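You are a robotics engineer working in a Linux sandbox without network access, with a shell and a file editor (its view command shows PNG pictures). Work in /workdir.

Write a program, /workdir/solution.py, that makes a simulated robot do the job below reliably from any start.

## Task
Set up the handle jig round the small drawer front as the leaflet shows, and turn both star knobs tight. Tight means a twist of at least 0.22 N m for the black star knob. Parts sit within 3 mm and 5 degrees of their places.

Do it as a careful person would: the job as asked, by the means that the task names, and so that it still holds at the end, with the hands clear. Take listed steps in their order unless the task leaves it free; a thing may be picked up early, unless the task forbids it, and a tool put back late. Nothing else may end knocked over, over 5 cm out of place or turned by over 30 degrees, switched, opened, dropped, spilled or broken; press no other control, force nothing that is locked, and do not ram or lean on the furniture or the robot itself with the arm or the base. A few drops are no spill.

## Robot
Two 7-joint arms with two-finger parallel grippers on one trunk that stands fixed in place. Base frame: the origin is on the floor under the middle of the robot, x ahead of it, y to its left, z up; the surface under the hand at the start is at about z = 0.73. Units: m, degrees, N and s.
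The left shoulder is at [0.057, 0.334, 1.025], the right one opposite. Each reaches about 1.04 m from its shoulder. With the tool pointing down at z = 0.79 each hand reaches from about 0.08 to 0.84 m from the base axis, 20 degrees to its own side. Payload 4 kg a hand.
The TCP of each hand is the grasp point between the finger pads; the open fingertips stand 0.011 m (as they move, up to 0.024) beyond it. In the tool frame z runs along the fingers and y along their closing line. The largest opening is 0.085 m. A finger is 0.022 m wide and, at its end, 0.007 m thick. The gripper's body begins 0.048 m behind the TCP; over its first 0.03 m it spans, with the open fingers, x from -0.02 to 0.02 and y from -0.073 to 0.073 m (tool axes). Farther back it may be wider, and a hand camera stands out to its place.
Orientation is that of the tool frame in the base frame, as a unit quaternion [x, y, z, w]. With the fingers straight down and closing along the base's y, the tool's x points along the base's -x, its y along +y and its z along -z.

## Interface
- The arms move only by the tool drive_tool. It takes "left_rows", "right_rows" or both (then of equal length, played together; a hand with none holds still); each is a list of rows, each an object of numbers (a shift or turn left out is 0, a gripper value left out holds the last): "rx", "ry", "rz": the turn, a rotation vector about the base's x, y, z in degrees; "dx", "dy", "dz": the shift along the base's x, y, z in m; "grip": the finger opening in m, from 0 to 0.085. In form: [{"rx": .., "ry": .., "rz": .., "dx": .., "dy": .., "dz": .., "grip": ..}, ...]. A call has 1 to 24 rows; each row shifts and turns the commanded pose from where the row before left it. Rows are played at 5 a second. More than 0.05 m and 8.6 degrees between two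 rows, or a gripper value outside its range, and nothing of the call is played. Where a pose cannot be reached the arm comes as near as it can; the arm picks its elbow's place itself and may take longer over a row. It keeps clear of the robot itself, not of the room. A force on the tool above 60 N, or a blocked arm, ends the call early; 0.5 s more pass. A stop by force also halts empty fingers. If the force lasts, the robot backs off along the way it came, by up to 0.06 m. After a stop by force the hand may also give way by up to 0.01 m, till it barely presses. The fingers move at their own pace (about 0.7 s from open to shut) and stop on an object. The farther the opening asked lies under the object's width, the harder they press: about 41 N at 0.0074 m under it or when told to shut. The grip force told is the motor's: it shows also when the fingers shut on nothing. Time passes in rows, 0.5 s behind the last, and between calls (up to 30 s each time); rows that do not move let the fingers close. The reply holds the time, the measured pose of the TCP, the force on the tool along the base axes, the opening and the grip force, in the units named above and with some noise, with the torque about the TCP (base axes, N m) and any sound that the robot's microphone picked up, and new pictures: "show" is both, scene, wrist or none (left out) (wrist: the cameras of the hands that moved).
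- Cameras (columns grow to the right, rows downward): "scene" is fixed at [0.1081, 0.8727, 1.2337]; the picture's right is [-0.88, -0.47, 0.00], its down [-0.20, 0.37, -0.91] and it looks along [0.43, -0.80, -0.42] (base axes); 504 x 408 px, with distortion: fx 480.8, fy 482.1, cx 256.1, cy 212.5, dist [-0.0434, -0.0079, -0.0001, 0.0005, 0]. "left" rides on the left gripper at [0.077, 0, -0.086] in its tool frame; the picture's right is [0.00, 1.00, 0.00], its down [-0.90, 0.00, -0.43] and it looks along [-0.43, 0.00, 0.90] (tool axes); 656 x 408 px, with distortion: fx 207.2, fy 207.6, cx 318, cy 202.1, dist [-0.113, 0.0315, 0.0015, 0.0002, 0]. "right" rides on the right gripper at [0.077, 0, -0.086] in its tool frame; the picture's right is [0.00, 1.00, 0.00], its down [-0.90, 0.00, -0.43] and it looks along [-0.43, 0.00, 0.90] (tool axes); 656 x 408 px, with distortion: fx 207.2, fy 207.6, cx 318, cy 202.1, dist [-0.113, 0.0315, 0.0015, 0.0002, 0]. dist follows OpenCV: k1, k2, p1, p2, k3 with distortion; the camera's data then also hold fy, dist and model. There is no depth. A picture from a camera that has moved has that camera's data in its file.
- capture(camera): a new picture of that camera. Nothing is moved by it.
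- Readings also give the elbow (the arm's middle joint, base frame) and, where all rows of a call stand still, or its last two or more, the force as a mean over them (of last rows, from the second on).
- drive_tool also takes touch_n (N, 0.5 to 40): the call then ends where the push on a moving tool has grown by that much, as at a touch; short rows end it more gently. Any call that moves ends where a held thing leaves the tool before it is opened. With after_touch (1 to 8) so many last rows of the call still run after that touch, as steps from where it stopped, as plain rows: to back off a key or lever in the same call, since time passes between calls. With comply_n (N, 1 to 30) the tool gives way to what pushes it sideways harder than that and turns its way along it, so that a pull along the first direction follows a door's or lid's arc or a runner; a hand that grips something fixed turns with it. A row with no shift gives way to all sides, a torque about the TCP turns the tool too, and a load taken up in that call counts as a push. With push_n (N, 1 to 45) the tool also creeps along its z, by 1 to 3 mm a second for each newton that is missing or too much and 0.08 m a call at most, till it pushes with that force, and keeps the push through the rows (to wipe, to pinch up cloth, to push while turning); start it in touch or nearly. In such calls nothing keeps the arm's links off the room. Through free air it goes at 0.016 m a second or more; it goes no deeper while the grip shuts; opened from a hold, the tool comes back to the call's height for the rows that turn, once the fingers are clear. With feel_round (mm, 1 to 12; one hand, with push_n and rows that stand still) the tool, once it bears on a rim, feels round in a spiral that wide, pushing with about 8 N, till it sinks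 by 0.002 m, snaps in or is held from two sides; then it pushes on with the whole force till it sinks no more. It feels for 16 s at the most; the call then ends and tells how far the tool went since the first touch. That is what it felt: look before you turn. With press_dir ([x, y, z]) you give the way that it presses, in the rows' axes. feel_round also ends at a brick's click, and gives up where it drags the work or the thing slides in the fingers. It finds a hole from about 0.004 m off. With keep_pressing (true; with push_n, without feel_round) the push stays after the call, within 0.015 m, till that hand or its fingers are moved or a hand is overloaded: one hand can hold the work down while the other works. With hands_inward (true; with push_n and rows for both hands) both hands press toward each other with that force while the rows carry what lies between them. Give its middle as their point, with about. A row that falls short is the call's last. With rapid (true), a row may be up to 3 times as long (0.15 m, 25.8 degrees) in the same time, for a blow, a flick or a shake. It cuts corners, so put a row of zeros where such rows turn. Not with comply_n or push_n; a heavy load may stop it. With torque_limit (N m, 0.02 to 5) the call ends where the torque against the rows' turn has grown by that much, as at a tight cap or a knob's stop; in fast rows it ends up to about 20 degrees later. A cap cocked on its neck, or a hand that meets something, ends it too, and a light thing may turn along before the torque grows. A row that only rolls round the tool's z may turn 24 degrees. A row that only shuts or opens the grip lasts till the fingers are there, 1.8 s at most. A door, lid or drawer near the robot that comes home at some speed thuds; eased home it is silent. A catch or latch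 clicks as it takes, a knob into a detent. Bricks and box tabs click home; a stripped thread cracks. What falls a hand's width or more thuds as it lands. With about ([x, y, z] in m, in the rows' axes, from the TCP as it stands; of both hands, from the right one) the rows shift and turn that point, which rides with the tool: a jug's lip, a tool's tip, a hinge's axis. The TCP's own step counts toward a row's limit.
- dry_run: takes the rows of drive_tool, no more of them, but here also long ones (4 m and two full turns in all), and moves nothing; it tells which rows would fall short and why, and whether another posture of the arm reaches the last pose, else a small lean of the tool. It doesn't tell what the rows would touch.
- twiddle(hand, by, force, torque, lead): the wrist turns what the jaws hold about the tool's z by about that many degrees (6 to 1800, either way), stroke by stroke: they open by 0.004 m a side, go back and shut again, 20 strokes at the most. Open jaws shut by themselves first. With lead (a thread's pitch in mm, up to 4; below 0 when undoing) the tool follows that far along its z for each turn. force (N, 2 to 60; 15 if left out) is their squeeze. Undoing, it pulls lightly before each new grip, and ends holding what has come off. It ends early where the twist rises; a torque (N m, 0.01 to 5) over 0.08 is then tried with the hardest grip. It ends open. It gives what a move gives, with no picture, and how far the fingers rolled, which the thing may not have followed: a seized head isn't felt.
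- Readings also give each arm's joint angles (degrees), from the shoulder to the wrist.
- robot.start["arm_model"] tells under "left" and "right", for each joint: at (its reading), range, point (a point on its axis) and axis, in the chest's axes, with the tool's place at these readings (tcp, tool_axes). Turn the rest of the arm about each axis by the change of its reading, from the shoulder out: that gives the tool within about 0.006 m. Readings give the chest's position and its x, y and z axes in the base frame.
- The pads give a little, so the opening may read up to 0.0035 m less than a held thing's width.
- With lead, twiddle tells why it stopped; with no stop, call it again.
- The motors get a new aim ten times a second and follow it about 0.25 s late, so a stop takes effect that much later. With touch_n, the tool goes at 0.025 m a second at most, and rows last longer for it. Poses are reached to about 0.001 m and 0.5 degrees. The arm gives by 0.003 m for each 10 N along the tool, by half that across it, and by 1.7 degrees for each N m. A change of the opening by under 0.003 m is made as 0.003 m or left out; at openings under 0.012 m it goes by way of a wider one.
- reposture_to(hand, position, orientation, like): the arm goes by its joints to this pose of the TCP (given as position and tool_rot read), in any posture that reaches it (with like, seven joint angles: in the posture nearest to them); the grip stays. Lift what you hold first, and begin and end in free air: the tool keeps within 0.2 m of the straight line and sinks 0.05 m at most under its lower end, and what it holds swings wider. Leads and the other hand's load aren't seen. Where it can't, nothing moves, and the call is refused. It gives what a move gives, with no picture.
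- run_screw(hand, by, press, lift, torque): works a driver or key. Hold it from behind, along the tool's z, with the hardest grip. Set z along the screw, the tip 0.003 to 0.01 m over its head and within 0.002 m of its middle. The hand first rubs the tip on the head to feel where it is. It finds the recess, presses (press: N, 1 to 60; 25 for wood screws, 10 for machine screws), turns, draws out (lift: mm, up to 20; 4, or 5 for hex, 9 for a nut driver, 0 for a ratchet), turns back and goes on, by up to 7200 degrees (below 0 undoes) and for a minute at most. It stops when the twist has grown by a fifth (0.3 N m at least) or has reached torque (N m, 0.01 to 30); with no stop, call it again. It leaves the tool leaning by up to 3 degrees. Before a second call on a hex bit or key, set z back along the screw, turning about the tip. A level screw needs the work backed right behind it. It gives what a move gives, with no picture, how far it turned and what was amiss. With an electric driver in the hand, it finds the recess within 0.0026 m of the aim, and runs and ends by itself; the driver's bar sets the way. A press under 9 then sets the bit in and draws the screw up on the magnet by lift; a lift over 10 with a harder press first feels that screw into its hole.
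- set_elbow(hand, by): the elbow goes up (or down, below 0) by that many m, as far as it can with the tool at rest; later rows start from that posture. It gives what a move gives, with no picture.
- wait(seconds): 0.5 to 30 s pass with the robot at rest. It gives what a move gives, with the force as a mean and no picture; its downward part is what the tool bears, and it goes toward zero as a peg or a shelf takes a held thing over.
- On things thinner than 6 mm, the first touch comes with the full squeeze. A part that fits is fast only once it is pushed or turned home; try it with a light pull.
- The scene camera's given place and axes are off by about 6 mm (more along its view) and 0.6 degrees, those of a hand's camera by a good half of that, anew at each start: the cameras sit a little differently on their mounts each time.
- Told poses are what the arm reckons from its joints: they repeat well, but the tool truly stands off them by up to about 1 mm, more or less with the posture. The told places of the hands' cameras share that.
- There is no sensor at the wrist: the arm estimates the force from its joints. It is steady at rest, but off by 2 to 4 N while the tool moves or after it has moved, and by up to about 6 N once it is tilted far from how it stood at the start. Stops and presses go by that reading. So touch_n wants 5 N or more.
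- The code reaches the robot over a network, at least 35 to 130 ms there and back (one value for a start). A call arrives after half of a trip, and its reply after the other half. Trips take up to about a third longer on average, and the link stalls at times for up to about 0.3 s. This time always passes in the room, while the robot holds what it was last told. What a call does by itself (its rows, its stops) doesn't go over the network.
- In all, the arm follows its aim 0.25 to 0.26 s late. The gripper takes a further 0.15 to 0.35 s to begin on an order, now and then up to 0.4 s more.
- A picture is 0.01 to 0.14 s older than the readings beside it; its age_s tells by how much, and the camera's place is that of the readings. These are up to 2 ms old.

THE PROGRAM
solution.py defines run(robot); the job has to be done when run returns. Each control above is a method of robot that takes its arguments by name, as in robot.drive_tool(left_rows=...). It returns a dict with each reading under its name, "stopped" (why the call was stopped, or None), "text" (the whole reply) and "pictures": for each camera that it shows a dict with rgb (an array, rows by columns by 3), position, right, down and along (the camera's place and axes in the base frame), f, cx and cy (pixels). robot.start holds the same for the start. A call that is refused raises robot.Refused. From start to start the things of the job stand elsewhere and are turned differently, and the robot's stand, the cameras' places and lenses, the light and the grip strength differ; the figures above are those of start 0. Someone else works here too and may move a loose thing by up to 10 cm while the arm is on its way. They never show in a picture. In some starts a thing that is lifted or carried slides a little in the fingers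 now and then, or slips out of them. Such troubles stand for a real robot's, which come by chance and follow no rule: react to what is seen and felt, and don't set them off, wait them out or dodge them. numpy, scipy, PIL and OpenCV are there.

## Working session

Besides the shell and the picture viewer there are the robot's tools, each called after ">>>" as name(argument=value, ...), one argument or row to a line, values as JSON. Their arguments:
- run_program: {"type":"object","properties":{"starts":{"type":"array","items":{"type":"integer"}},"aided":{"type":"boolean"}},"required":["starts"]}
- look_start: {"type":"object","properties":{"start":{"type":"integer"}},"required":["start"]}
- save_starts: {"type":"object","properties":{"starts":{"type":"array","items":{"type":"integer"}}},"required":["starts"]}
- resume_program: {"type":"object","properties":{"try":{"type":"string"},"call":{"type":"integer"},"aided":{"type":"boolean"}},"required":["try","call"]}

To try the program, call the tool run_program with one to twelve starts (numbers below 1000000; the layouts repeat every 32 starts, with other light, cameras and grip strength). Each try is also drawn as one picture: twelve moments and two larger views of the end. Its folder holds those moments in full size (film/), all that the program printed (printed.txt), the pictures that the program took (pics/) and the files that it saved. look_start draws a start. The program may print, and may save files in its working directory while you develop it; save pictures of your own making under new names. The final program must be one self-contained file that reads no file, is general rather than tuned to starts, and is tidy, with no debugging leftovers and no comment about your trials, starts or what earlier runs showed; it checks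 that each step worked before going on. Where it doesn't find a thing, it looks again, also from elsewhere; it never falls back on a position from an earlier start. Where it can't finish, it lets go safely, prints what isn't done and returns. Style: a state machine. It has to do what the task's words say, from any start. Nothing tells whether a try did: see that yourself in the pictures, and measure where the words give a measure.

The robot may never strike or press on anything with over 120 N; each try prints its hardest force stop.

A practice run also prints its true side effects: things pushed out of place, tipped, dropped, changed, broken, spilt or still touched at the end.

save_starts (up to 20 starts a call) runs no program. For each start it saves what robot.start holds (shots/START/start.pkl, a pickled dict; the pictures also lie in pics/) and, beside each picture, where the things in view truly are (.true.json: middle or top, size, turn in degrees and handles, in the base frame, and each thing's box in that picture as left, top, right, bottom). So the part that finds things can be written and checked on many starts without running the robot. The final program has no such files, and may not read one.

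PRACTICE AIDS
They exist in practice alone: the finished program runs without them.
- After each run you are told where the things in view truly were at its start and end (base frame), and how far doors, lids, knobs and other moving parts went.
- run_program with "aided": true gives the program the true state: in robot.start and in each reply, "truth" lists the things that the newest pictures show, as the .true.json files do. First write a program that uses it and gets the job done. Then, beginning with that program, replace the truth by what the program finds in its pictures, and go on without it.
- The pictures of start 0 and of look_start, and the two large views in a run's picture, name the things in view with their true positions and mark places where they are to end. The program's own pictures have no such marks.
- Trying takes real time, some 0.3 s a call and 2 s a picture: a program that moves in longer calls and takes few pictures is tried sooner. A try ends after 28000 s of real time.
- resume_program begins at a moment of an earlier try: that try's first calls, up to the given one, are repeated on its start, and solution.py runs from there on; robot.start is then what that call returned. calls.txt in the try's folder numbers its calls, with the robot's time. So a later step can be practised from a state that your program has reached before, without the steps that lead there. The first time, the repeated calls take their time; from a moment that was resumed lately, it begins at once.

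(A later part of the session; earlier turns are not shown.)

```bash
cd /workdir; cat src/70_job.py
```

```text
# -------------------------------------------------------------------------------------------------------------- the job

TOUCH = 7.0
MOST_SETBACKS = 30
JUST_TAKEN, CARRIED, HANDED_OVER = (2, 0.8), (0.6, 2.5), (3, 2)


def survey_poses(hand, round_number):
    """Places from which a hand looks over its half of the table, a little different each time."""
    across, along, turn = [(0, 0, 0), (-0.04, 0.06, 25), (0.01, -0.06, -20)][round_number % 3]
    places = [(0.38, 0.36, 1.02, 90, 0), (0.50, 0.12, 1.10, 110, 0), (0.58, 0.33, 1.10, 180, 0),
              (0.40, 0.40, 0.92, 90, 0), (0.40, 0.25, 0.92, 90, 0), (0.40, 0.10, 0.92, 90, 0),
              (0.66, 0.10, 0.92, 90, 0), (0.67, 0.25, 0.92, 90, 0), (0.72, 0.40, 0.92, 70, 0),
              (0.75, 0.39, 0.92, 180, 25), (0.68, 0.34, 0.92, 180, 0), (0.50, 0.25, 0.92, 180, 0),
              (0.33, 0.25, 0.92, 180, 0)]
    poses = [tool_pose([x + across, min(y + along, 0.40) * hand.side, z], (yaw + turn) * hand.side, pitch)
             for x, y, z, yaw, pitch in places]
    return [T for T in poses if hand.ease(T) > 0.1]


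def circling_poses(hand, base):
    """Places from which a hand looks at the base from all round."""
    poses = []
    for yaw, pitch in ((290, 0), (240, 25), (200, 0), (150, 10), (100, 0), (80, 25), (80, -22), (40, 0)):
        T = tool_pose([0, 0, 0], yaw * hand.side, pitch)
        target = apply(base.T, [-0.02, 0.05 * hand.side, 0.012])
        place = target - T[:3, :3] @ [0.044, 0, 0.132]
        place[2] = max(place[2], 0.87)
        homeward = unit((hand.shoulder - target) * [1, 1, 0])
        poses += islice((pose(place + back * homeward, T[:3, :3]) for back in np.arange(0, 0.12, 0.01)
                         if hand.ease(pose(place + back * homeward, T[:3, :3])) > 0.3), 1)
    return poses


class Job:
    """The state machine: each state does one thing, checks it, and returns the next state.

    plan is the carry under way; held is the pose of its part in the tool frame while the fingers have it,
    and slack how far that may be off.
    """

    def __init__(self, robot):
        self.robot, self.hands = robot, [Hand(robot, 'left'), Hand(robot, 'right')]
        self.bench = self.plan = self.held = self.slack = None
        self.surveys = self.setbacks = 0
        self.tight = []

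    def run(self):
        state = self.wake
        while state:
            state = self.step(state)

    def step(self, state):
        try:
            return state()
        except (self.robot.Refused, ValueError, cv2.error) as error:
            if state == self.finish:
                return self.report
            then = self.survey if self.held is None else self.recover
            return self.setback(f'A move or a measurement failed: {error}', then, 3)

    def setback(self, reason, state, weight=1):
        """Notes that something did not work, and goes on with that state unless too much has gone wrong."""
        print(reason)
        self.setbacks += weight
        return state if self.setbacks <= MOST_SETBACKS else self.finish

    @property
    def hand(self):
        return self.plan.hold.hand

    @property
    def kind(self):
        return self.plan.hold.body.kind

    def other(self, hand):
        return self.hands[hand is self.hands[0]]

    # ------------------------------------------------------------------ getting about

    def travel(self, hand, end, grip=None):
        """Takes a hand, with what it holds, to a pose by a clear way. False if it did not get there."""
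        if grip and grip < hand.gap - 0.002:
            hand.set_fingers(grip)
        points = hand_points(round(hand.gap, 3))
        loaded = self.held is not None and hand is self.hand
        if loaded:
            points = np.vstack([points, apply(self.held, self.kind.points)])
        stops = plan_route(hand, end, self.bench.relief(), points)
        if stops is None or not hand.move(*stops, step=0.03 if loaded else 0.04):
            return False
        if grip and grip > hand.gap + 0.002:
            hand.set_fingers(grip)
        return True

    def park(self, hand):
        away = np.linalg.norm((hand.tool - hand.home)[:3, 3]) > 0.03
        if away and not (self.bench and self.travel(hand, hand.home, OPEN)):
            hand.rise(max(0.93 - hand.tool[2, 3], 0))
            hand.move(hand.home, grip=OPEN)
        if abs(hand.reading('joint angles')[2]) > 20 and hand.tool[2, 3] > 0.92:
            hand.reposture()

    def look_from(self, hand, poses):
        for each in self.hands:
            self.park(each)
        views = [hand.look() for T in poses if hand.move(T)]
        hand.move(hand.home)
        return views

    # ------------------------------------------------------------------ looking over the table

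    def wake(self):
        for hand in self.hands:
            hand.reposture()
        return self.survey

    def survey(self):
        views = [view for hand in self.hands for view in self.look_from(hand, survey_poses(hand, self.surveys))]
        self.surveys += 1
        if self.bench is None:
            for hand in self.hands:
                colours = [table_colour(view.rgb) for view in views if view.hand is hand]
                hand.table_colour = np.nanmedian(colours, axis=0)
            base = find_base(views)
            if base is None:
                return self.setback('The base is not to be seen.', self.survey, 8)
            self.bench = Bench(base)
        for hand in self.hands:
            views += self.look_from(hand, circling_poses(hand, self.bench.base))
            if not hand.calibrated:
                seen = calibrate(hand, self.bench.base.T, [view for view in views if view.hand is hand])
                if self.other(hand).calibrated:
                    hand.offset = self.bench.base.position - seen[:3, 3]
                    hand.aim = hand.tool
                self.bench.base.T = shifted(seen, hand.offset)
        self.bench.refit(self.bench.base, best_views(views, self.bench.base.position, 12))
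        self.bench.loose = []
        for slot in self.bench.open_slots():
            self.bench.confirm(slot, best_views(views, apply(self.bench.base.T, slot.local[:3, 3]), 6), 0.4)
        self.bench.survey(views)
        return self.choose

    # ------------------------------------------------------------------ fetching a part

    def plans_for(self, body, hand, purpose):
        """Ways to bring a part into the jig, directly or through the other hand, or to where there is more room."""
        kind, relief = body.kind, self.bench.relief(without=body)
        if purpose == 'fit' and body.upright:
            yield plan_carry(holds_on(hand, body, main_grip(kind), relief), slot_goals(self.bench, kind), relief)
        elif purpose == 'turn' and not body.upright:
            for grip in {main_grip(kind), spare_grip(kind)}:
                holds = holds_on(hand, body, grip, relief)
                yield plan_handover(holds, self.other(hand), slot_goals(self.bench, kind), relief)
        elif purpose == 'shift':
            holds = holds_on(hand, body, main_grip(kind), relief)
            yield plan_carry(holds, table_goals(kind, nearest_rest(body), self.bench.relief()), relief)
        elif purpose == 'fetch out' and not kind.long:
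            holds = rough_holds(hand, body, relief)
            yield plan_carry(holds, table_goals(kind, body.T[:3, :3], self.bench.relief()), relief)
        elif purpose == 'nudge':
            yield from nudges_of(hand, body, relief)

    def best_plan(self, parts, hands, purposes=('fit', 'turn', 'shift', 'fetch out')):
        for purpose in purposes:
            plans = [plan for body in parts for hand in hands for plan in self.plans_for(body, hand, purpose) if plan]
            if plans:
                return min(plans, key=cost_of)
        return None

    def choose(self):
        slots = self.bench.open_slots()
        if not slots:
            return self.tighten
        parts = (list(filter(self.bench.on_jig, self.bench.loose))
                 or [body for body in self.bench.loose if any(slot.kind is body.kind for slot in slots)])
        if not parts:
            return self.setback(f'No {slots[0].kind.name} is to be seen.', self.survey, 5)
        in_the_way = [body for body in self.bench.loose if body not in parts
                      and any(body.near(part.position, 0.05) for part in parts)]
        self.plan = self.best_plan(parts, self.hands) or self.best_plan(in_the_way, self.hands, ('shift', 'fetch out'))
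        if self.plan:
            return self.approach
        self.plan = self.best_plan(parts, self.hands, ['nudge'])
        if self.plan:
            return self.nudge
        return self.setback(f'No hand can get at the {parts[0].kind.name}.', self.survey, 5)

    def nudge(self):
        """Moves a part a little that cannot be taken as it lies."""
        hand, hold = self.hand, self.plan.hold
        self.park(self.other(hand))
        if self.travel(hand, backed(hold.pick, LOOK_HEIGHT)):
            hand.set_fingers(hold.opening)
            if hold.rough and hand.move(hold.pick, step=0.004, touch_n=TOUCH):
                hand.set_fingers(0)
                hand.set_fingers(hand.gap + 0.008)
            elif not hold.rough and not hand.move(shifted(hold.pick, -0.025 * UP), step=0.004, touch_n=TOUCH):
                hand.move(self.plan.goal @ inverse(hold.body.T) @ hand.aim, step=0.003, push_n=10)
            hand.rise(LOOK_HEIGHT)
        return self.balk(f'The {self.kind.name} could not be taken as it lay.')

    def balk(self, reason):
        """Gives up a try at taking a part, so that the next try goes about it in another way."""
        self.hand.balked.append(self.plan.hold.pick)
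        return self.setback(reason, self.survey)

    def approach(self):
        """Goes above the part, looks at it and its neighbours, and plans anew from what is seen there."""
        hand, body = self.hand, self.plan.hold.body
        self.park(self.other(hand))
        for _ in range(3):
            above = backed(self.plan.hold.pick, LOOK_HEIGHT)
            if not self.travel(hand, above, self.plan.hold.opening):
                return self.balk(f'The way to the {body.kind.name} is not clear.')
            if not self.bench.refresh(hand.look(), body):
                return self.setback(f'Things round the {body.kind.name} are not where they were.', self.survey)
            self.plan = self.best_plan([body], [hand])
            if self.plan is None:
                return self.setback(f'The {body.kind.name} cannot be taken as planned.', self.choose)
            pick = self.plan.hold.pick
            if np.linalg.norm((pick - above)[:2, 3]) < 0.02 and turn_between(pick, above) < 35:
                break
        return self.grasp

    def close_on(self, hold):
        """Shuts a hand's fingers. False if they do not then stand as far apart as the part is wide."""
        hold.hand.set_fingers(0)
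        if hold.rough:
            hold.width = float(np.clip(hold.hand.gap, 0.012, hold.width))
        return -0.004 < hold.hand.gap - hold.width < 0.003

    def grasp(self):
        hold, hand, name = self.plan.hold, self.hand, self.kind.name
        above = backed(hold.pick, LOOK_HEIGHT)
        if not self.travel(hand, above, hold.opening):
            return self.balk(f'The way to the {name} is not clear.')
        hand.move(hold.pick, step=0.004, touch_n=TOUCH)
        if hand.tool[2, 3] - hold.pick[2, 3] > 0.0025:
            hand.move(above)
            return self.balk(f'The fingers met something above the {name}.')
        clearance = -self.bench.relief(without=hold.body).intrusion(hold.pick[None], hand_points(hold.width))[0, 0]
        if self.kind is WASHER and clearance < 0.004:
            # So flat a part is only caught by fingertips that stand on what it lies on.
            hand.set_fingers(hold.width + 0.007)
            hand.rise(-0.006, step=0.0007, touch_n=TOUCH)
        if not self.close_on(hold):
            hand.set_fingers(hold.opening)
            hand.move(above)
            return self.balk(f'The fingers did not close on the {name}.')
        self.bench.take(hold.body)
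        self.held, self.slack = inverse(hold.grasp), JUST_TAKEN
        self.held[::2, 3] = (inverse(hand.tool) @ hold.pick @ self.held)[::2, 3]
        if not hand.rise(0.03, step=0.005, touch_n=20) or not self.see_held(hand.look()):
            return self.recover
        return self.carry

    def holding(self):
        return self.hand.gap > self.plan.hold.width - 0.007

    def see_held(self, view):
        """Measures how the part sits in the fingers. False if it is not seen there."""
        if self.plan.hold.rough:
            return self.holding()
        T, score = fit_held(self.kind, view.tool @ self.held, view, self.slack)
        if score < 0.2 or not self.holding():
            return False
        self.held, self.slack = inverse(view.tool) @ T, CARRIED
        return True

    def recover(self):
        """After a slip, or with a part that sits badly in the fingers: frees the hand and looks over the table."""
        self.hand.call('wait', seconds=1.5)
        self.free_hand()
        return self.setback(f'The {self.kind.name} was not held as it should be.', self.survey)

    def free_hand(self):
        """Puts whatever the fingers still hold down on a free part of the table."""
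        hand, hold = self.hand, self.plan.hold
        if hand.gap > 0.006:
            tool = pose(hand.tool[:3, 3], min(hold.pick, self.plan.goal @ hold.grasp, key=lean_of)[:3, :3])
            part = tool @ self.held
            for spot in self.bench.relief().free_spots(self.kind.radius, 5):
                if self.travel(hand, shifted(tool, np.r_[spot - part[:2, 3], TABLE_Z + 0.03 - self.kind.bottom(part)])):
                    break
            hand.rise(TABLE_Z - hand.tool[2, 3], step=0.004, touch_n=TOUCH)
        hand.set_fingers(hold.width + 0.012)
        self.held = None
        hand.rise(LOOK_HEIGHT)

    # ------------------------------------------------------------------ putting it in its place

    def seat(self):
        """The tool's pose that puts the held part at its goal."""
        return self.plan.goal @ inverse(self.held)

    def carry(self):
        height = 0 if self.plan.then else 0.01 + (self.plan.slot.travel if self.plan.slot else 0)
        if not self.travel(self.hand, shifted(self.seat(), height * UP)):
            self.hand.balked.append(self.seat())
            return self.recover
        return self.hand_over if self.plan.then else self.align if self.plan.slot else self.set_down

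    def hand_over(self):
        """The other hand takes the part by its top."""
        giver, given, hold = self.hand, self.plan.hold, self.plan.then.hold
        taker = hold.hand
        if not self.holding():
            return self.recover
        pick = giver.tool @ self.held @ inverse(self.plan.goal) @ hold.pick
        if self.travel(taker, pick @ STAND_OFF, hold.opening):
            if taker.move(pick, step=0.004, touch_n=TOUCH) and self.holding() and self.close_on(hold):
                giver.set_fingers(given.width + 0.012)
                giver.move(giver.aim @ STAND_OFF, step=0.015)
                self.plan, self.held, self.slack = self.plan.then, inverse(hold.grasp), HANDED_OVER
                self.park(giver)
                return self.carry
            taker.set_fingers(hold.opening)
            taker.move(pick @ STAND_OFF)
        self.park(taker)
        return self.recover

    def set_down(self):
        """Stands the part on the table, to be taken again in another way."""
        hand, kind = self.hand, self.kind
        if not self.see_held(hand.look()):
            return self.recover
        hand.move(shifted(self.seat(), -0.004 * UP), step=0.0015, touch_n=TOUCH)
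        if not self.holding():
            return self.recover
        body = identify(kind, self.plan.goal, self.let_go(), self.bench.bodies())
        if body.score < 0.4:
            return self.setback(f'The {kind.name} did not stay where it was set down.', self.survey)
        self.bench.loose.append(body)
        return self.setback(f'The {kind.name} has been moved to where there is more room.', self.choose)

    def let_go(self):
        """Opens the fingers, lifts the hand, and returns pictures of the place."""
        self.hand.set_fingers(self.plan.hold.width + 0.007)
        self.held = None
        return self.look_back(self.hand)

    def look_back(self, hand):
        """Lifts a hand from its work and takes two pictures of it, from different places."""
        hand.rise(LOOK_HEIGHT)
        views = [hand.look()]
        aside = hand.tool[:3, 1] * [1, 1, 0]
        ways = [shifted(hand.tool, way * aside + 0.025 * UP) for way in (-0.05, 0.05)]
        if self.travel(hand, max(ways, key=hand.ease)):
            views.append(hand.look())
        return views

    def align(self):
        """Measures the part and its place in one picture, and brings the one above the other."""
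        hand, slot = self.hand, self.plan.slot
        for _ in range(3):
            view = hand.look()
            if not self.see_held(view):
                return self.recover
            place = self.bench.locate(slot, view, Body(slot.kind, view.tool @ self.held))
            twins = slot.kind.twins(place, like=self.plan.goal)
            self.plan.goal = min(twins, key=lambda T: turn_between(T, self.plan.goal))
            hover = shifted(self.seat(), (slot.travel + 0.008) * UP)
            if np.linalg.norm((hover - view.tool)[:2, 3]) < 0.003 and turn_between(hover, view.tool) < 2:
                break
            hand.move(hover)
        return self.insert

    def insert(self):
        hand, slot, seat = self.hand, self.plan.slot, self.seat()

        def left_to_go():
            return hand.tool[2, 3] - seat[2, 3]

        hand.move(shifted(seat, (slot.travel + 0.006) * UP), step=0.005)
        hand.move(shifted(seat, -0.004 * UP), step=0.002, touch_n=TOUCH)
        slack = self.plan.drop + 0.004
        if left_to_go() > slack and self.holding():
            hand.drive([hand.aim] * 2, push_n=12, feel_round=5, press_dir=[0, 0, -1])
            if not hand.reply['stopped']:
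                # The arm is left straining against the part until a touch stops it.
                hand.rise(-0.016, step=0.002, touch_n=TOUCH)
        if not self.holding():
            return self.recover
        if left_to_go() < slack and (slot.kind is not KNOB or self.thread_takes()):
            return self.release
        hand.rise(slot.travel + 0.01 - left_to_go(), step=0.01)
        self.plan.misses += 1
        then = self.align if self.plan.misses < 3 else self.recover
        return self.setback(f'The {slot.kind.name} did not go in.', then)

    def thread_takes(self):
        """Gives a knob a first turn, bearing lightly on it, and tries with a light pull whether its thread took."""
        hand = self.hand
        knob = pose(shifted(hand.tool @ self.held, -0.0025 * UP)[:3, 3], self.plan.goal[:3, :3])
        hand.move(*(knob @ turn @ inverse(self.held) for turn in FIRST_TURN))
        start = hand.tool
        hand.rise(0.011, step=0.001, touch_n=16)
        caught = hand.tool[2, 3] - start[2, 3] < 0.003
        if caught:
            hand.move(start)
        return caught

    def release(self):
        slot, knob = self.plan.slot, self.hand.tool @ self.held
        views = self.let_go()
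        self.bench.refit(self.bench.base, views)
        if slot.kind is KNOB:
            slot.seen = pose(slot.local[:3, 3], self.bench.base.T[:3, :3].T @ knob[:3, :3])
        elif not self.bench.confirm(slot, views, 0.3):
            return self.setback(f'The {slot.kind.name} is not seen to sit in its place.', self.survey)
        return self.choose

    # ------------------------------------------------------------------ the knobs, and the end

    def tighten(self):
        """Turns the next knob down till the twist is reached, and looks whether it has come down on its washer."""
        slack = [slot for slot in self.bench.slots if slot.kind is KNOB and slot not in self.tight]
        if not slack:
            return self.finish
        slot = slack[0]
        grip = apply(self.bench.base.T, slot.seen[:3, 3]) + (KNOB.size[2] / 2 - KNOB.depth + tip_reach(KNOB.width)) * UP
        hand = max(self.hands, key=lambda hand: hand.ease(tool_pose(grip, 180)))
        self.park(self.other(hand))
        if not self.travel(hand, tool_pose(grip + LOOK_HEIGHT * UP, 180), KNOB.width + 0.016):
            return self.setback('The way to a knob is not clear.', self.tighten, 3)
        self.bench.refit(self.bench.base, [hand.look()])
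        grip[:2] = apply(self.bench.base.T, slot.local[:3, 3])[:2]
        hand.move(tool_pose(grip + 0.03 * UP, 180))
        hand.move(tool_pose(grip, 180), step=0.004, touch_n=TOUCH)
        twisted = any(hand.screw() for _ in range(6))
        hand.set_fingers(KNOB.width + 0.016)
        seen, score = self.bench.measure(slot.kind, shifted(slot.local, -KNOB_RUN / 2 * UP), self.look_back(hand))
        if not twisted or (score > 0.3 and seen[2, 3] > slot.local[2, 3] - KNOB_RUN + 0.003):
            return self.setback('A knob did not come down tight.', self.tighten, 8)
        self.tight.append(slot)
        return self.tighten

    def finish(self):
        if self.held is not None:
            self.free_hand()
        for hand in self.hands:
            self.park(hand)
        return self.report

    def report(self):
        slots = self.bench.slots if self.bench else leaflet()
        undone = [f'the {slot.kind.name} of step {slot.step} is not in place' for slot in slots if slot.seen is None]
        undone += ['a star knob is not tight' for slot in slots if slot.kind is KNOB and slot not in self.tight]
        print('Not done: ' + '; '.join(undone) + '.' if undone else 'The jig is set up and both knobs are tight.')


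def run(robot):
    Job(robot).run()
```

```bash
cd /workdir; for s in 88 91 93 95; do echo "== $s"; cat runs/046_start$s/printed.txt | cut -c1-250 | tail -12; done; ls runs/046_start93; cat dev/hook.py; cat dev/rr.py; cat dev/why.py
```

```text
== 88
[214] Things round the spacer block are not where they were.
[498] The star knob did not go in.
[543] The jig is set up and both knobs are tight.
543 calls, 171 pics, 1140s
== 91
[159] The fingers did not close on the brass dog.
[565] The jig is set up and both knobs are tight.
565 calls, 169 pics, 1299s
== 93
[309] The fingers did not close on the silver bush.
[428] The silver bush is not seen to sit in its place.
[637] The jig is set up and both knobs are tight.
637 calls, 210 pics, 1212s
== 95
[129] The fingers did not close on the brass dog.
[561] The jig is set up and both knobs are tight.
561 calls, 169 pics, 1180s
calls.txt
dev.pkl
film
film.png
log.txt
pics
printed.txt
solution.py


# ======== DEV HOOK ========
import warnings; warnings.filterwarnings('ignore', message='Gimbal')
import pickle, zlib, base64, time as _time, traceback, builtins
np.set_printoptions(precision=1, suppress=True, linewidth=200)
_KINDS = {k.name: k for k in globals().values() if isinstance(k, Kind)}
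_LOG = None
def log(*a):
    builtins.print(*a, file=_LOG, flush=True)
def print(*a):
    builtins.print(f'[{_R.n}]', *a); log('!!', *a)
def fmt(T):
    e = Rotation.from_matrix(T[:3, :3]).as_euler('ZYX', degrees=True)
    return f'{T[:3, 3] * 1e3} {e}'
def rel(a, b):
    return f'{(a[:3, 3] - b[:3, 3]) * 1e3} {Rotation.from_matrix(a[:3, :3] @ b[:3, :3].T).as_rotvec(degrees=True)}'
class Wrap:
    def __init__(s, robot, n=0):
        s.r, s.n, s.start, s.Refused, s.pics, s.truth = robot, n, robot.start, robot.Refused, [], None
    def __getattr__(s, name):
        f = getattr(s.r, name)
        def call(**a):
            try: r = f(**a)
            except Exception as e:
                log('  REFUSED', name, str(e)[:300]); raise
            s.n += 1
            h = a.get('hand') or ('left' if 'left_rows' in a else 'right')
            opts = {k: v for k, v in a.items() if not k.endswith('rows') and k not in ('hand', 'like', 'position', 'orientation')}
            n = len(a.get(h + '_rows', []))
            T = pose(r[h + '_position'], Rotation.from_quat(r[h + '_tool_rot']).as_matrix())
            extra = [l for l in r['text'].split('\n') if any(w in l for w in ('short', 'sound', 'felt', 'twist', 'rolled', 'left the', 'reach'))]
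            log(f'  {s.n} t{r["t"]:.0f} {h[0]} {name if name != "drive_tool" else n} {opts or ""} {T[:3, 3] * 1e3} {tool_angles(T)} F{np.array(r[h + "_contact_force"])} g{r[h + "_finger_gap"] * 1e3:.1f} E{(np.array(r[h + "_elbow"]) * 1e3).astype(int)}', r['stopped'] or '', ' / '.join(extra)[:400])
            if r.get('truth'): s.truth = r['truth']
            for cam, p in (r.get('pictures') or {}).items():
                s.pics.append(dict(n=s.n, hand=cam, tool=pose(r[cam + '_position'], Rotation.from_quat(r[cam + '_tool_rot']).as_matrix()), gap=r[cam + '_finger_gap'], pic={k: v for k, v in p.items() if k != 'rgb'}, truth=r.get('truth')))
            return r
        return call
def dump(J):
    b = J.bench
    d = dict(hands=[(h.mount, h.calibrated, h.table_colour) for h in J.hands], offsets=[h.offset for h in J.hands], surveys=J.surveys, setbacks=J.setbacks)
    if b: d.update(base=b.base.T, seen=[s.seen for s in b.slots], pegs=[x.T for x in b.pegs], fixtures=[(x.kind.name, x.T) for x in b.fixtures], loose=[(x.kind.name, x.T, x.score) for x in b.loose], ground=b.ground)
    return zlib.compress(pickle.dumps(d))
def undump(J, z):
    d = pickle.loads(zlib.decompress(z))
    for h, x in zip(J.hands, d['hands']): h.mount, h.calibrated, h.table_colour = x
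    for h, x in zip(J.hands, d.get('offsets', [])): h.offset = x; h.aim = h.tool
    J.surveys, J.setbacks = d['surveys'], 0
    if 'base' in d:
        b = J.bench = Bench(Body(BASE, d['base'])); b.ground = d['ground']
        for s, x in zip(b.slots, d['seen']): s.seen = x
        b.pegs = [Body(PEG, T) for T in d.get('pegs', [])]
        b.fixtures = [Body(_KINDS[n], T) for n, T in d['fixtures']]; b.loose = [Body(_KINDS[n], T, sc) for n, T, sc in d['loose']]
def _spy(owner, name, show):
    f = getattr(owner, name) if owner else globals()[name]
    def g(*a, **k):
        r = f(*a, **k)
        try: log('   >', name, show(r, *a, **k))
        except Exception as e: log('   >', name, 'spy failed', e)
        return r
    setattr(owner, name, g) if owner else globals().__setitem__(name, g)
_spy(None, 'fit_held', lambda r, kind, T, *a, **k: f'{kind.name} {r[1]:.2f} moved {rel(r[0], T)} at {fmt(r[0])}')
_spy(Bench, 'refresh', lambda r, b, view, part: f'{r} {part.score:.2f} {fmt(part.T)}')
_spy(Bench, 'locate', lambda r, b, slot, *a: f'{fmt(r)}')
_spy(Bench, 'measure', lambda r, b, kind, local, *a: f'{kind.name} {r[1]:.2f} off {rel(r[0], local)}')
_spy(None, 'plan_route', lambda r, *a: 'NONE' if r is None else f'{len(r)} z{r[1][2, 3] * 1e3:.0f}')
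RESUME = None
STOP = lambda J, name: J.setbacks - _INJ['n'] > 7 or (name == 'choose' and J.bench.open_slots() and J.bench.open_slots()[0].step > _INJ.get('until', 99))
_INJ = dict(p=0.0, n=0, at=None, kinds=None, done={}, most=1)
_rng = np.random.default_rng()
_drive, _set = Hand.drive, Job.close_on
def _close_on(J, hold):
    ok = _set(J, hold); name = hold.body.kind.name; _INJ['at'] = None
    if ok and J.held is None and _rng.random() < _INJ['p'] and (not _INJ['kinds'] or name in _INJ['kinds']) and _INJ['done'].get(name, 0) < _INJ['most']:
        _INJ['at'] = int(_rng.integers(2, 20)); _INJ['name'] = name
    return ok
def _drive2(hand, way, grip=None, **o):
    J = _INJ['J']
    if _INJ['at'] is not None and J.held is not None and hand is J.hand and grip is None and 'show' not in o and _INJ['state'] in ('grasp', 'carry'):
        if _INJ['at'] < len(way) or (_INJ['state'] == 'carry' and len(way) < 24 and _rng.random() < 0.7):
            k = _INJ['at'] if _INJ['at'] < len(way) else int(_rng.integers(0, len(way))); _INJ['at'] = None; _INJ['n'] += 1
            _INJ['done'][_INJ['name']] = _INJ['done'].get(_INJ['name'], 0) + 1
            k = max(k - 2, 0)
            if k: _drive(hand, way[:k], **o)
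            _drive(hand, way[k:k + 4], grip=min(hand.gap + 0.012, 0.085)); log('!! INJECTED', _INJ['name'], hand.tool[:3, 3] * 1e3)
            _drive(hand, [shifted(hand.aim, 0.03 * UP)] * 2); _drive(hand, [hand.aim] * 2, grip=0.0)
            return False
        _INJ['at'] -= len(way)
    return _drive(hand, way, grip, **o)
Hand.drive, Job.close_on = _drive2, _close_on
def run(robot):
    global _LOG, _R
    _LOG = open('log.txt', 'w'); _R = Wrap(robot, RESUME[0] if RESUME else 0)
    J = Job(_R); _INJ['J'] = J; state = J.wake; states = {}; t0 = _time.time()
    if RESUME:
        undump(J, base64.b85decode(RESUME[2])); state = getattr(J, RESUME[1])
    try:
        while state:
            name = _INJ['state'] = state.__name__
            if name in ('choose', 'tighten', 'survey', 'inspect'): states[_R.n, name] = dump(J)
            log(f'== {name} @{_R.n} {_time.time() - t0:.0f}s')
            if STOP and STOP(J, name): break
            state = J.step(state)
            if name == 'survey' and J.bench:
                for x in [J.bench.base] + J.bench.fixtures + J.bench.loose: log('    ', x.kind.name, f'{x.score:.2f}', fmt(x.T))
            if name in ('choose', 'approach') and J.plan:
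                p = J.plan
                while p:
                    h = p.hold; log(f'   plan {h.hand.name} {h.body.kind.name} cost {p.cost:.2f} pick {h.pick[:3, 3] * 1e3} {tool_angles(h.pick)} open {h.width * 1e3:.0f}/{h.opening * 1e3:.0f} goal {fmt(p.goal)} slot {p.slot is not None} drop {p.drop * 1e3:.1f}'); p = p.then
    except Exception:
        builtins.print(traceback.format_exc()[-1500:]); log(traceback.format_exc())
    builtins.print(f'{_R.n} calls, {len(_R.pics)} pics, {_time.time() - t0:.0f}s')
    pickle.dump(dict(states=states, pics=_R.pics), open('dev.pkl', 'wb'))
exec(open('/workdir/dev/ds.py').read())
import zlib
_KINDS = {k.name: k for k in list(globals().values()) if isinstance(k, Kind)}
def fmt(T):
    return f'{np.round(T[:3, 3] * 1e3,1)} {np.round(Rotation.from_matrix(T[:3, :3]).as_euler("ZYX", degrees=True),1)}'
def loadrun(run, call):
    D=pickle.load(open(f'/workdir/runs/{run}/dev.pkl','rb')); k=[k for k in D['states'] if k[0]<=call][-1]
    d=pickle.loads(zlib.decompress(D['states'][k])); J=Job(Stub); J.D=D; J.run_name=run
    for h, x in zip(J.hands, d['hands']): h.mount, h.calibrated, h.table_colour = x
    for h, x in zip(J.hands, d.get('offsets', [])): h.offset = x
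    if 'base' in d:
        b = J.bench = Bench(Body(BASE, d['base'])); b.ground = d['ground']
        for s, x in zip(b.slots, d['seen']): s.seen = x
        b.pegs = [Body(PEG, T) for T in d.get('pegs', [])]
        b.fixtures = [Body(_KINDS[n], T) for n, T in d['fixtures']]; b.loose = [Body(_KINDS[n], T, sc) for n, T, sc in d['loose']]
    return J
def views(J,a,b):
    out=[]; files=sorted(glob.glob(f'/workdir/runs/{J.run_name}/pics/*t.png'),key=lambda f:int(f.split('/')[-1].split('_')[0]))[-len(J.D['pics']):]
    for p,f in zip(J.D['pics'],files):
        if a<=p['n']<=b:
            assert p['hand'] in f
            pic=dict(p['pic']); pic['rgb']=cv2.imread(f)[...,::-1]
            v=View(pic,J.hands[p['hand']=='right'],p['tool'],p['gap']); v.n=p['n']; v.truth=p['truth']; out.append(v)
    return out
def heightim(R):
    g=np.clip((R-TABLE_Z)/0.12,0,1); im=cv2.applyColorMap((g*255).astype(np.uint8),cv2.COLORMAP_TURBO)[...,::-1].copy(); im[R>1.4]=255
    return im
exec(open('/workdir/dev/rr.py').read())
exec(open('/workdir/dev/plansim.py').read().split('\n',1)[1].split("if __name__")[0])
def state(run,call):
    J=loadrun(run,call)
    for h in J.hands: settool(h,h.home)
    return J
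def whyroute(hand,end,relief,points):
    start=hand.aim
    for detour in range(4):
      for height in (0,0.85,0.92,0.99):
        first, last = (shifted(T, max(height - T[2, 3], 0) * UP) for T in (start, end))
        way = np.array([first] + hand.lines([first, *detours(hand, first, last)[detour], last], 0.012))
        I=relief.intrusion(way,points); e=hand.ease(way); k=I[:,2].argmax()
        w=carried(way[k:k+1],points)[0]; x,y=(np.clip((w[:,n]-MAP_ORIGIN[n])/MM+1,0,relief.maps[0].shape[n]-1).astype(int) for n in (0,1)); j=(relief.maps[2][x,y]-w[:,2]).argmax()
        print(detour,height,'ease',e.min().round(2),way[e.argmin(),:3,3].round(2),'intr',I[:,2].max().round(3),'at',way[k,:3,3].round(2),'pt',points[j].round(3),w[j].round(3))
def showhand(J,T,gap,name='o'):
    im=heightim(J.bench.relief().maps[0]); w=apply(T,hand_points(gap))
    for p in w: cv2.circle(im,tuple(((p[:2]-MAP_ORIGIN)/MM)[::-1].astype(int).tolist()),1,(255,0,255),-1)
    cv2.imwrite(f'/workdir/v/{name}.png',im[::-1,::-1,::-1])
```

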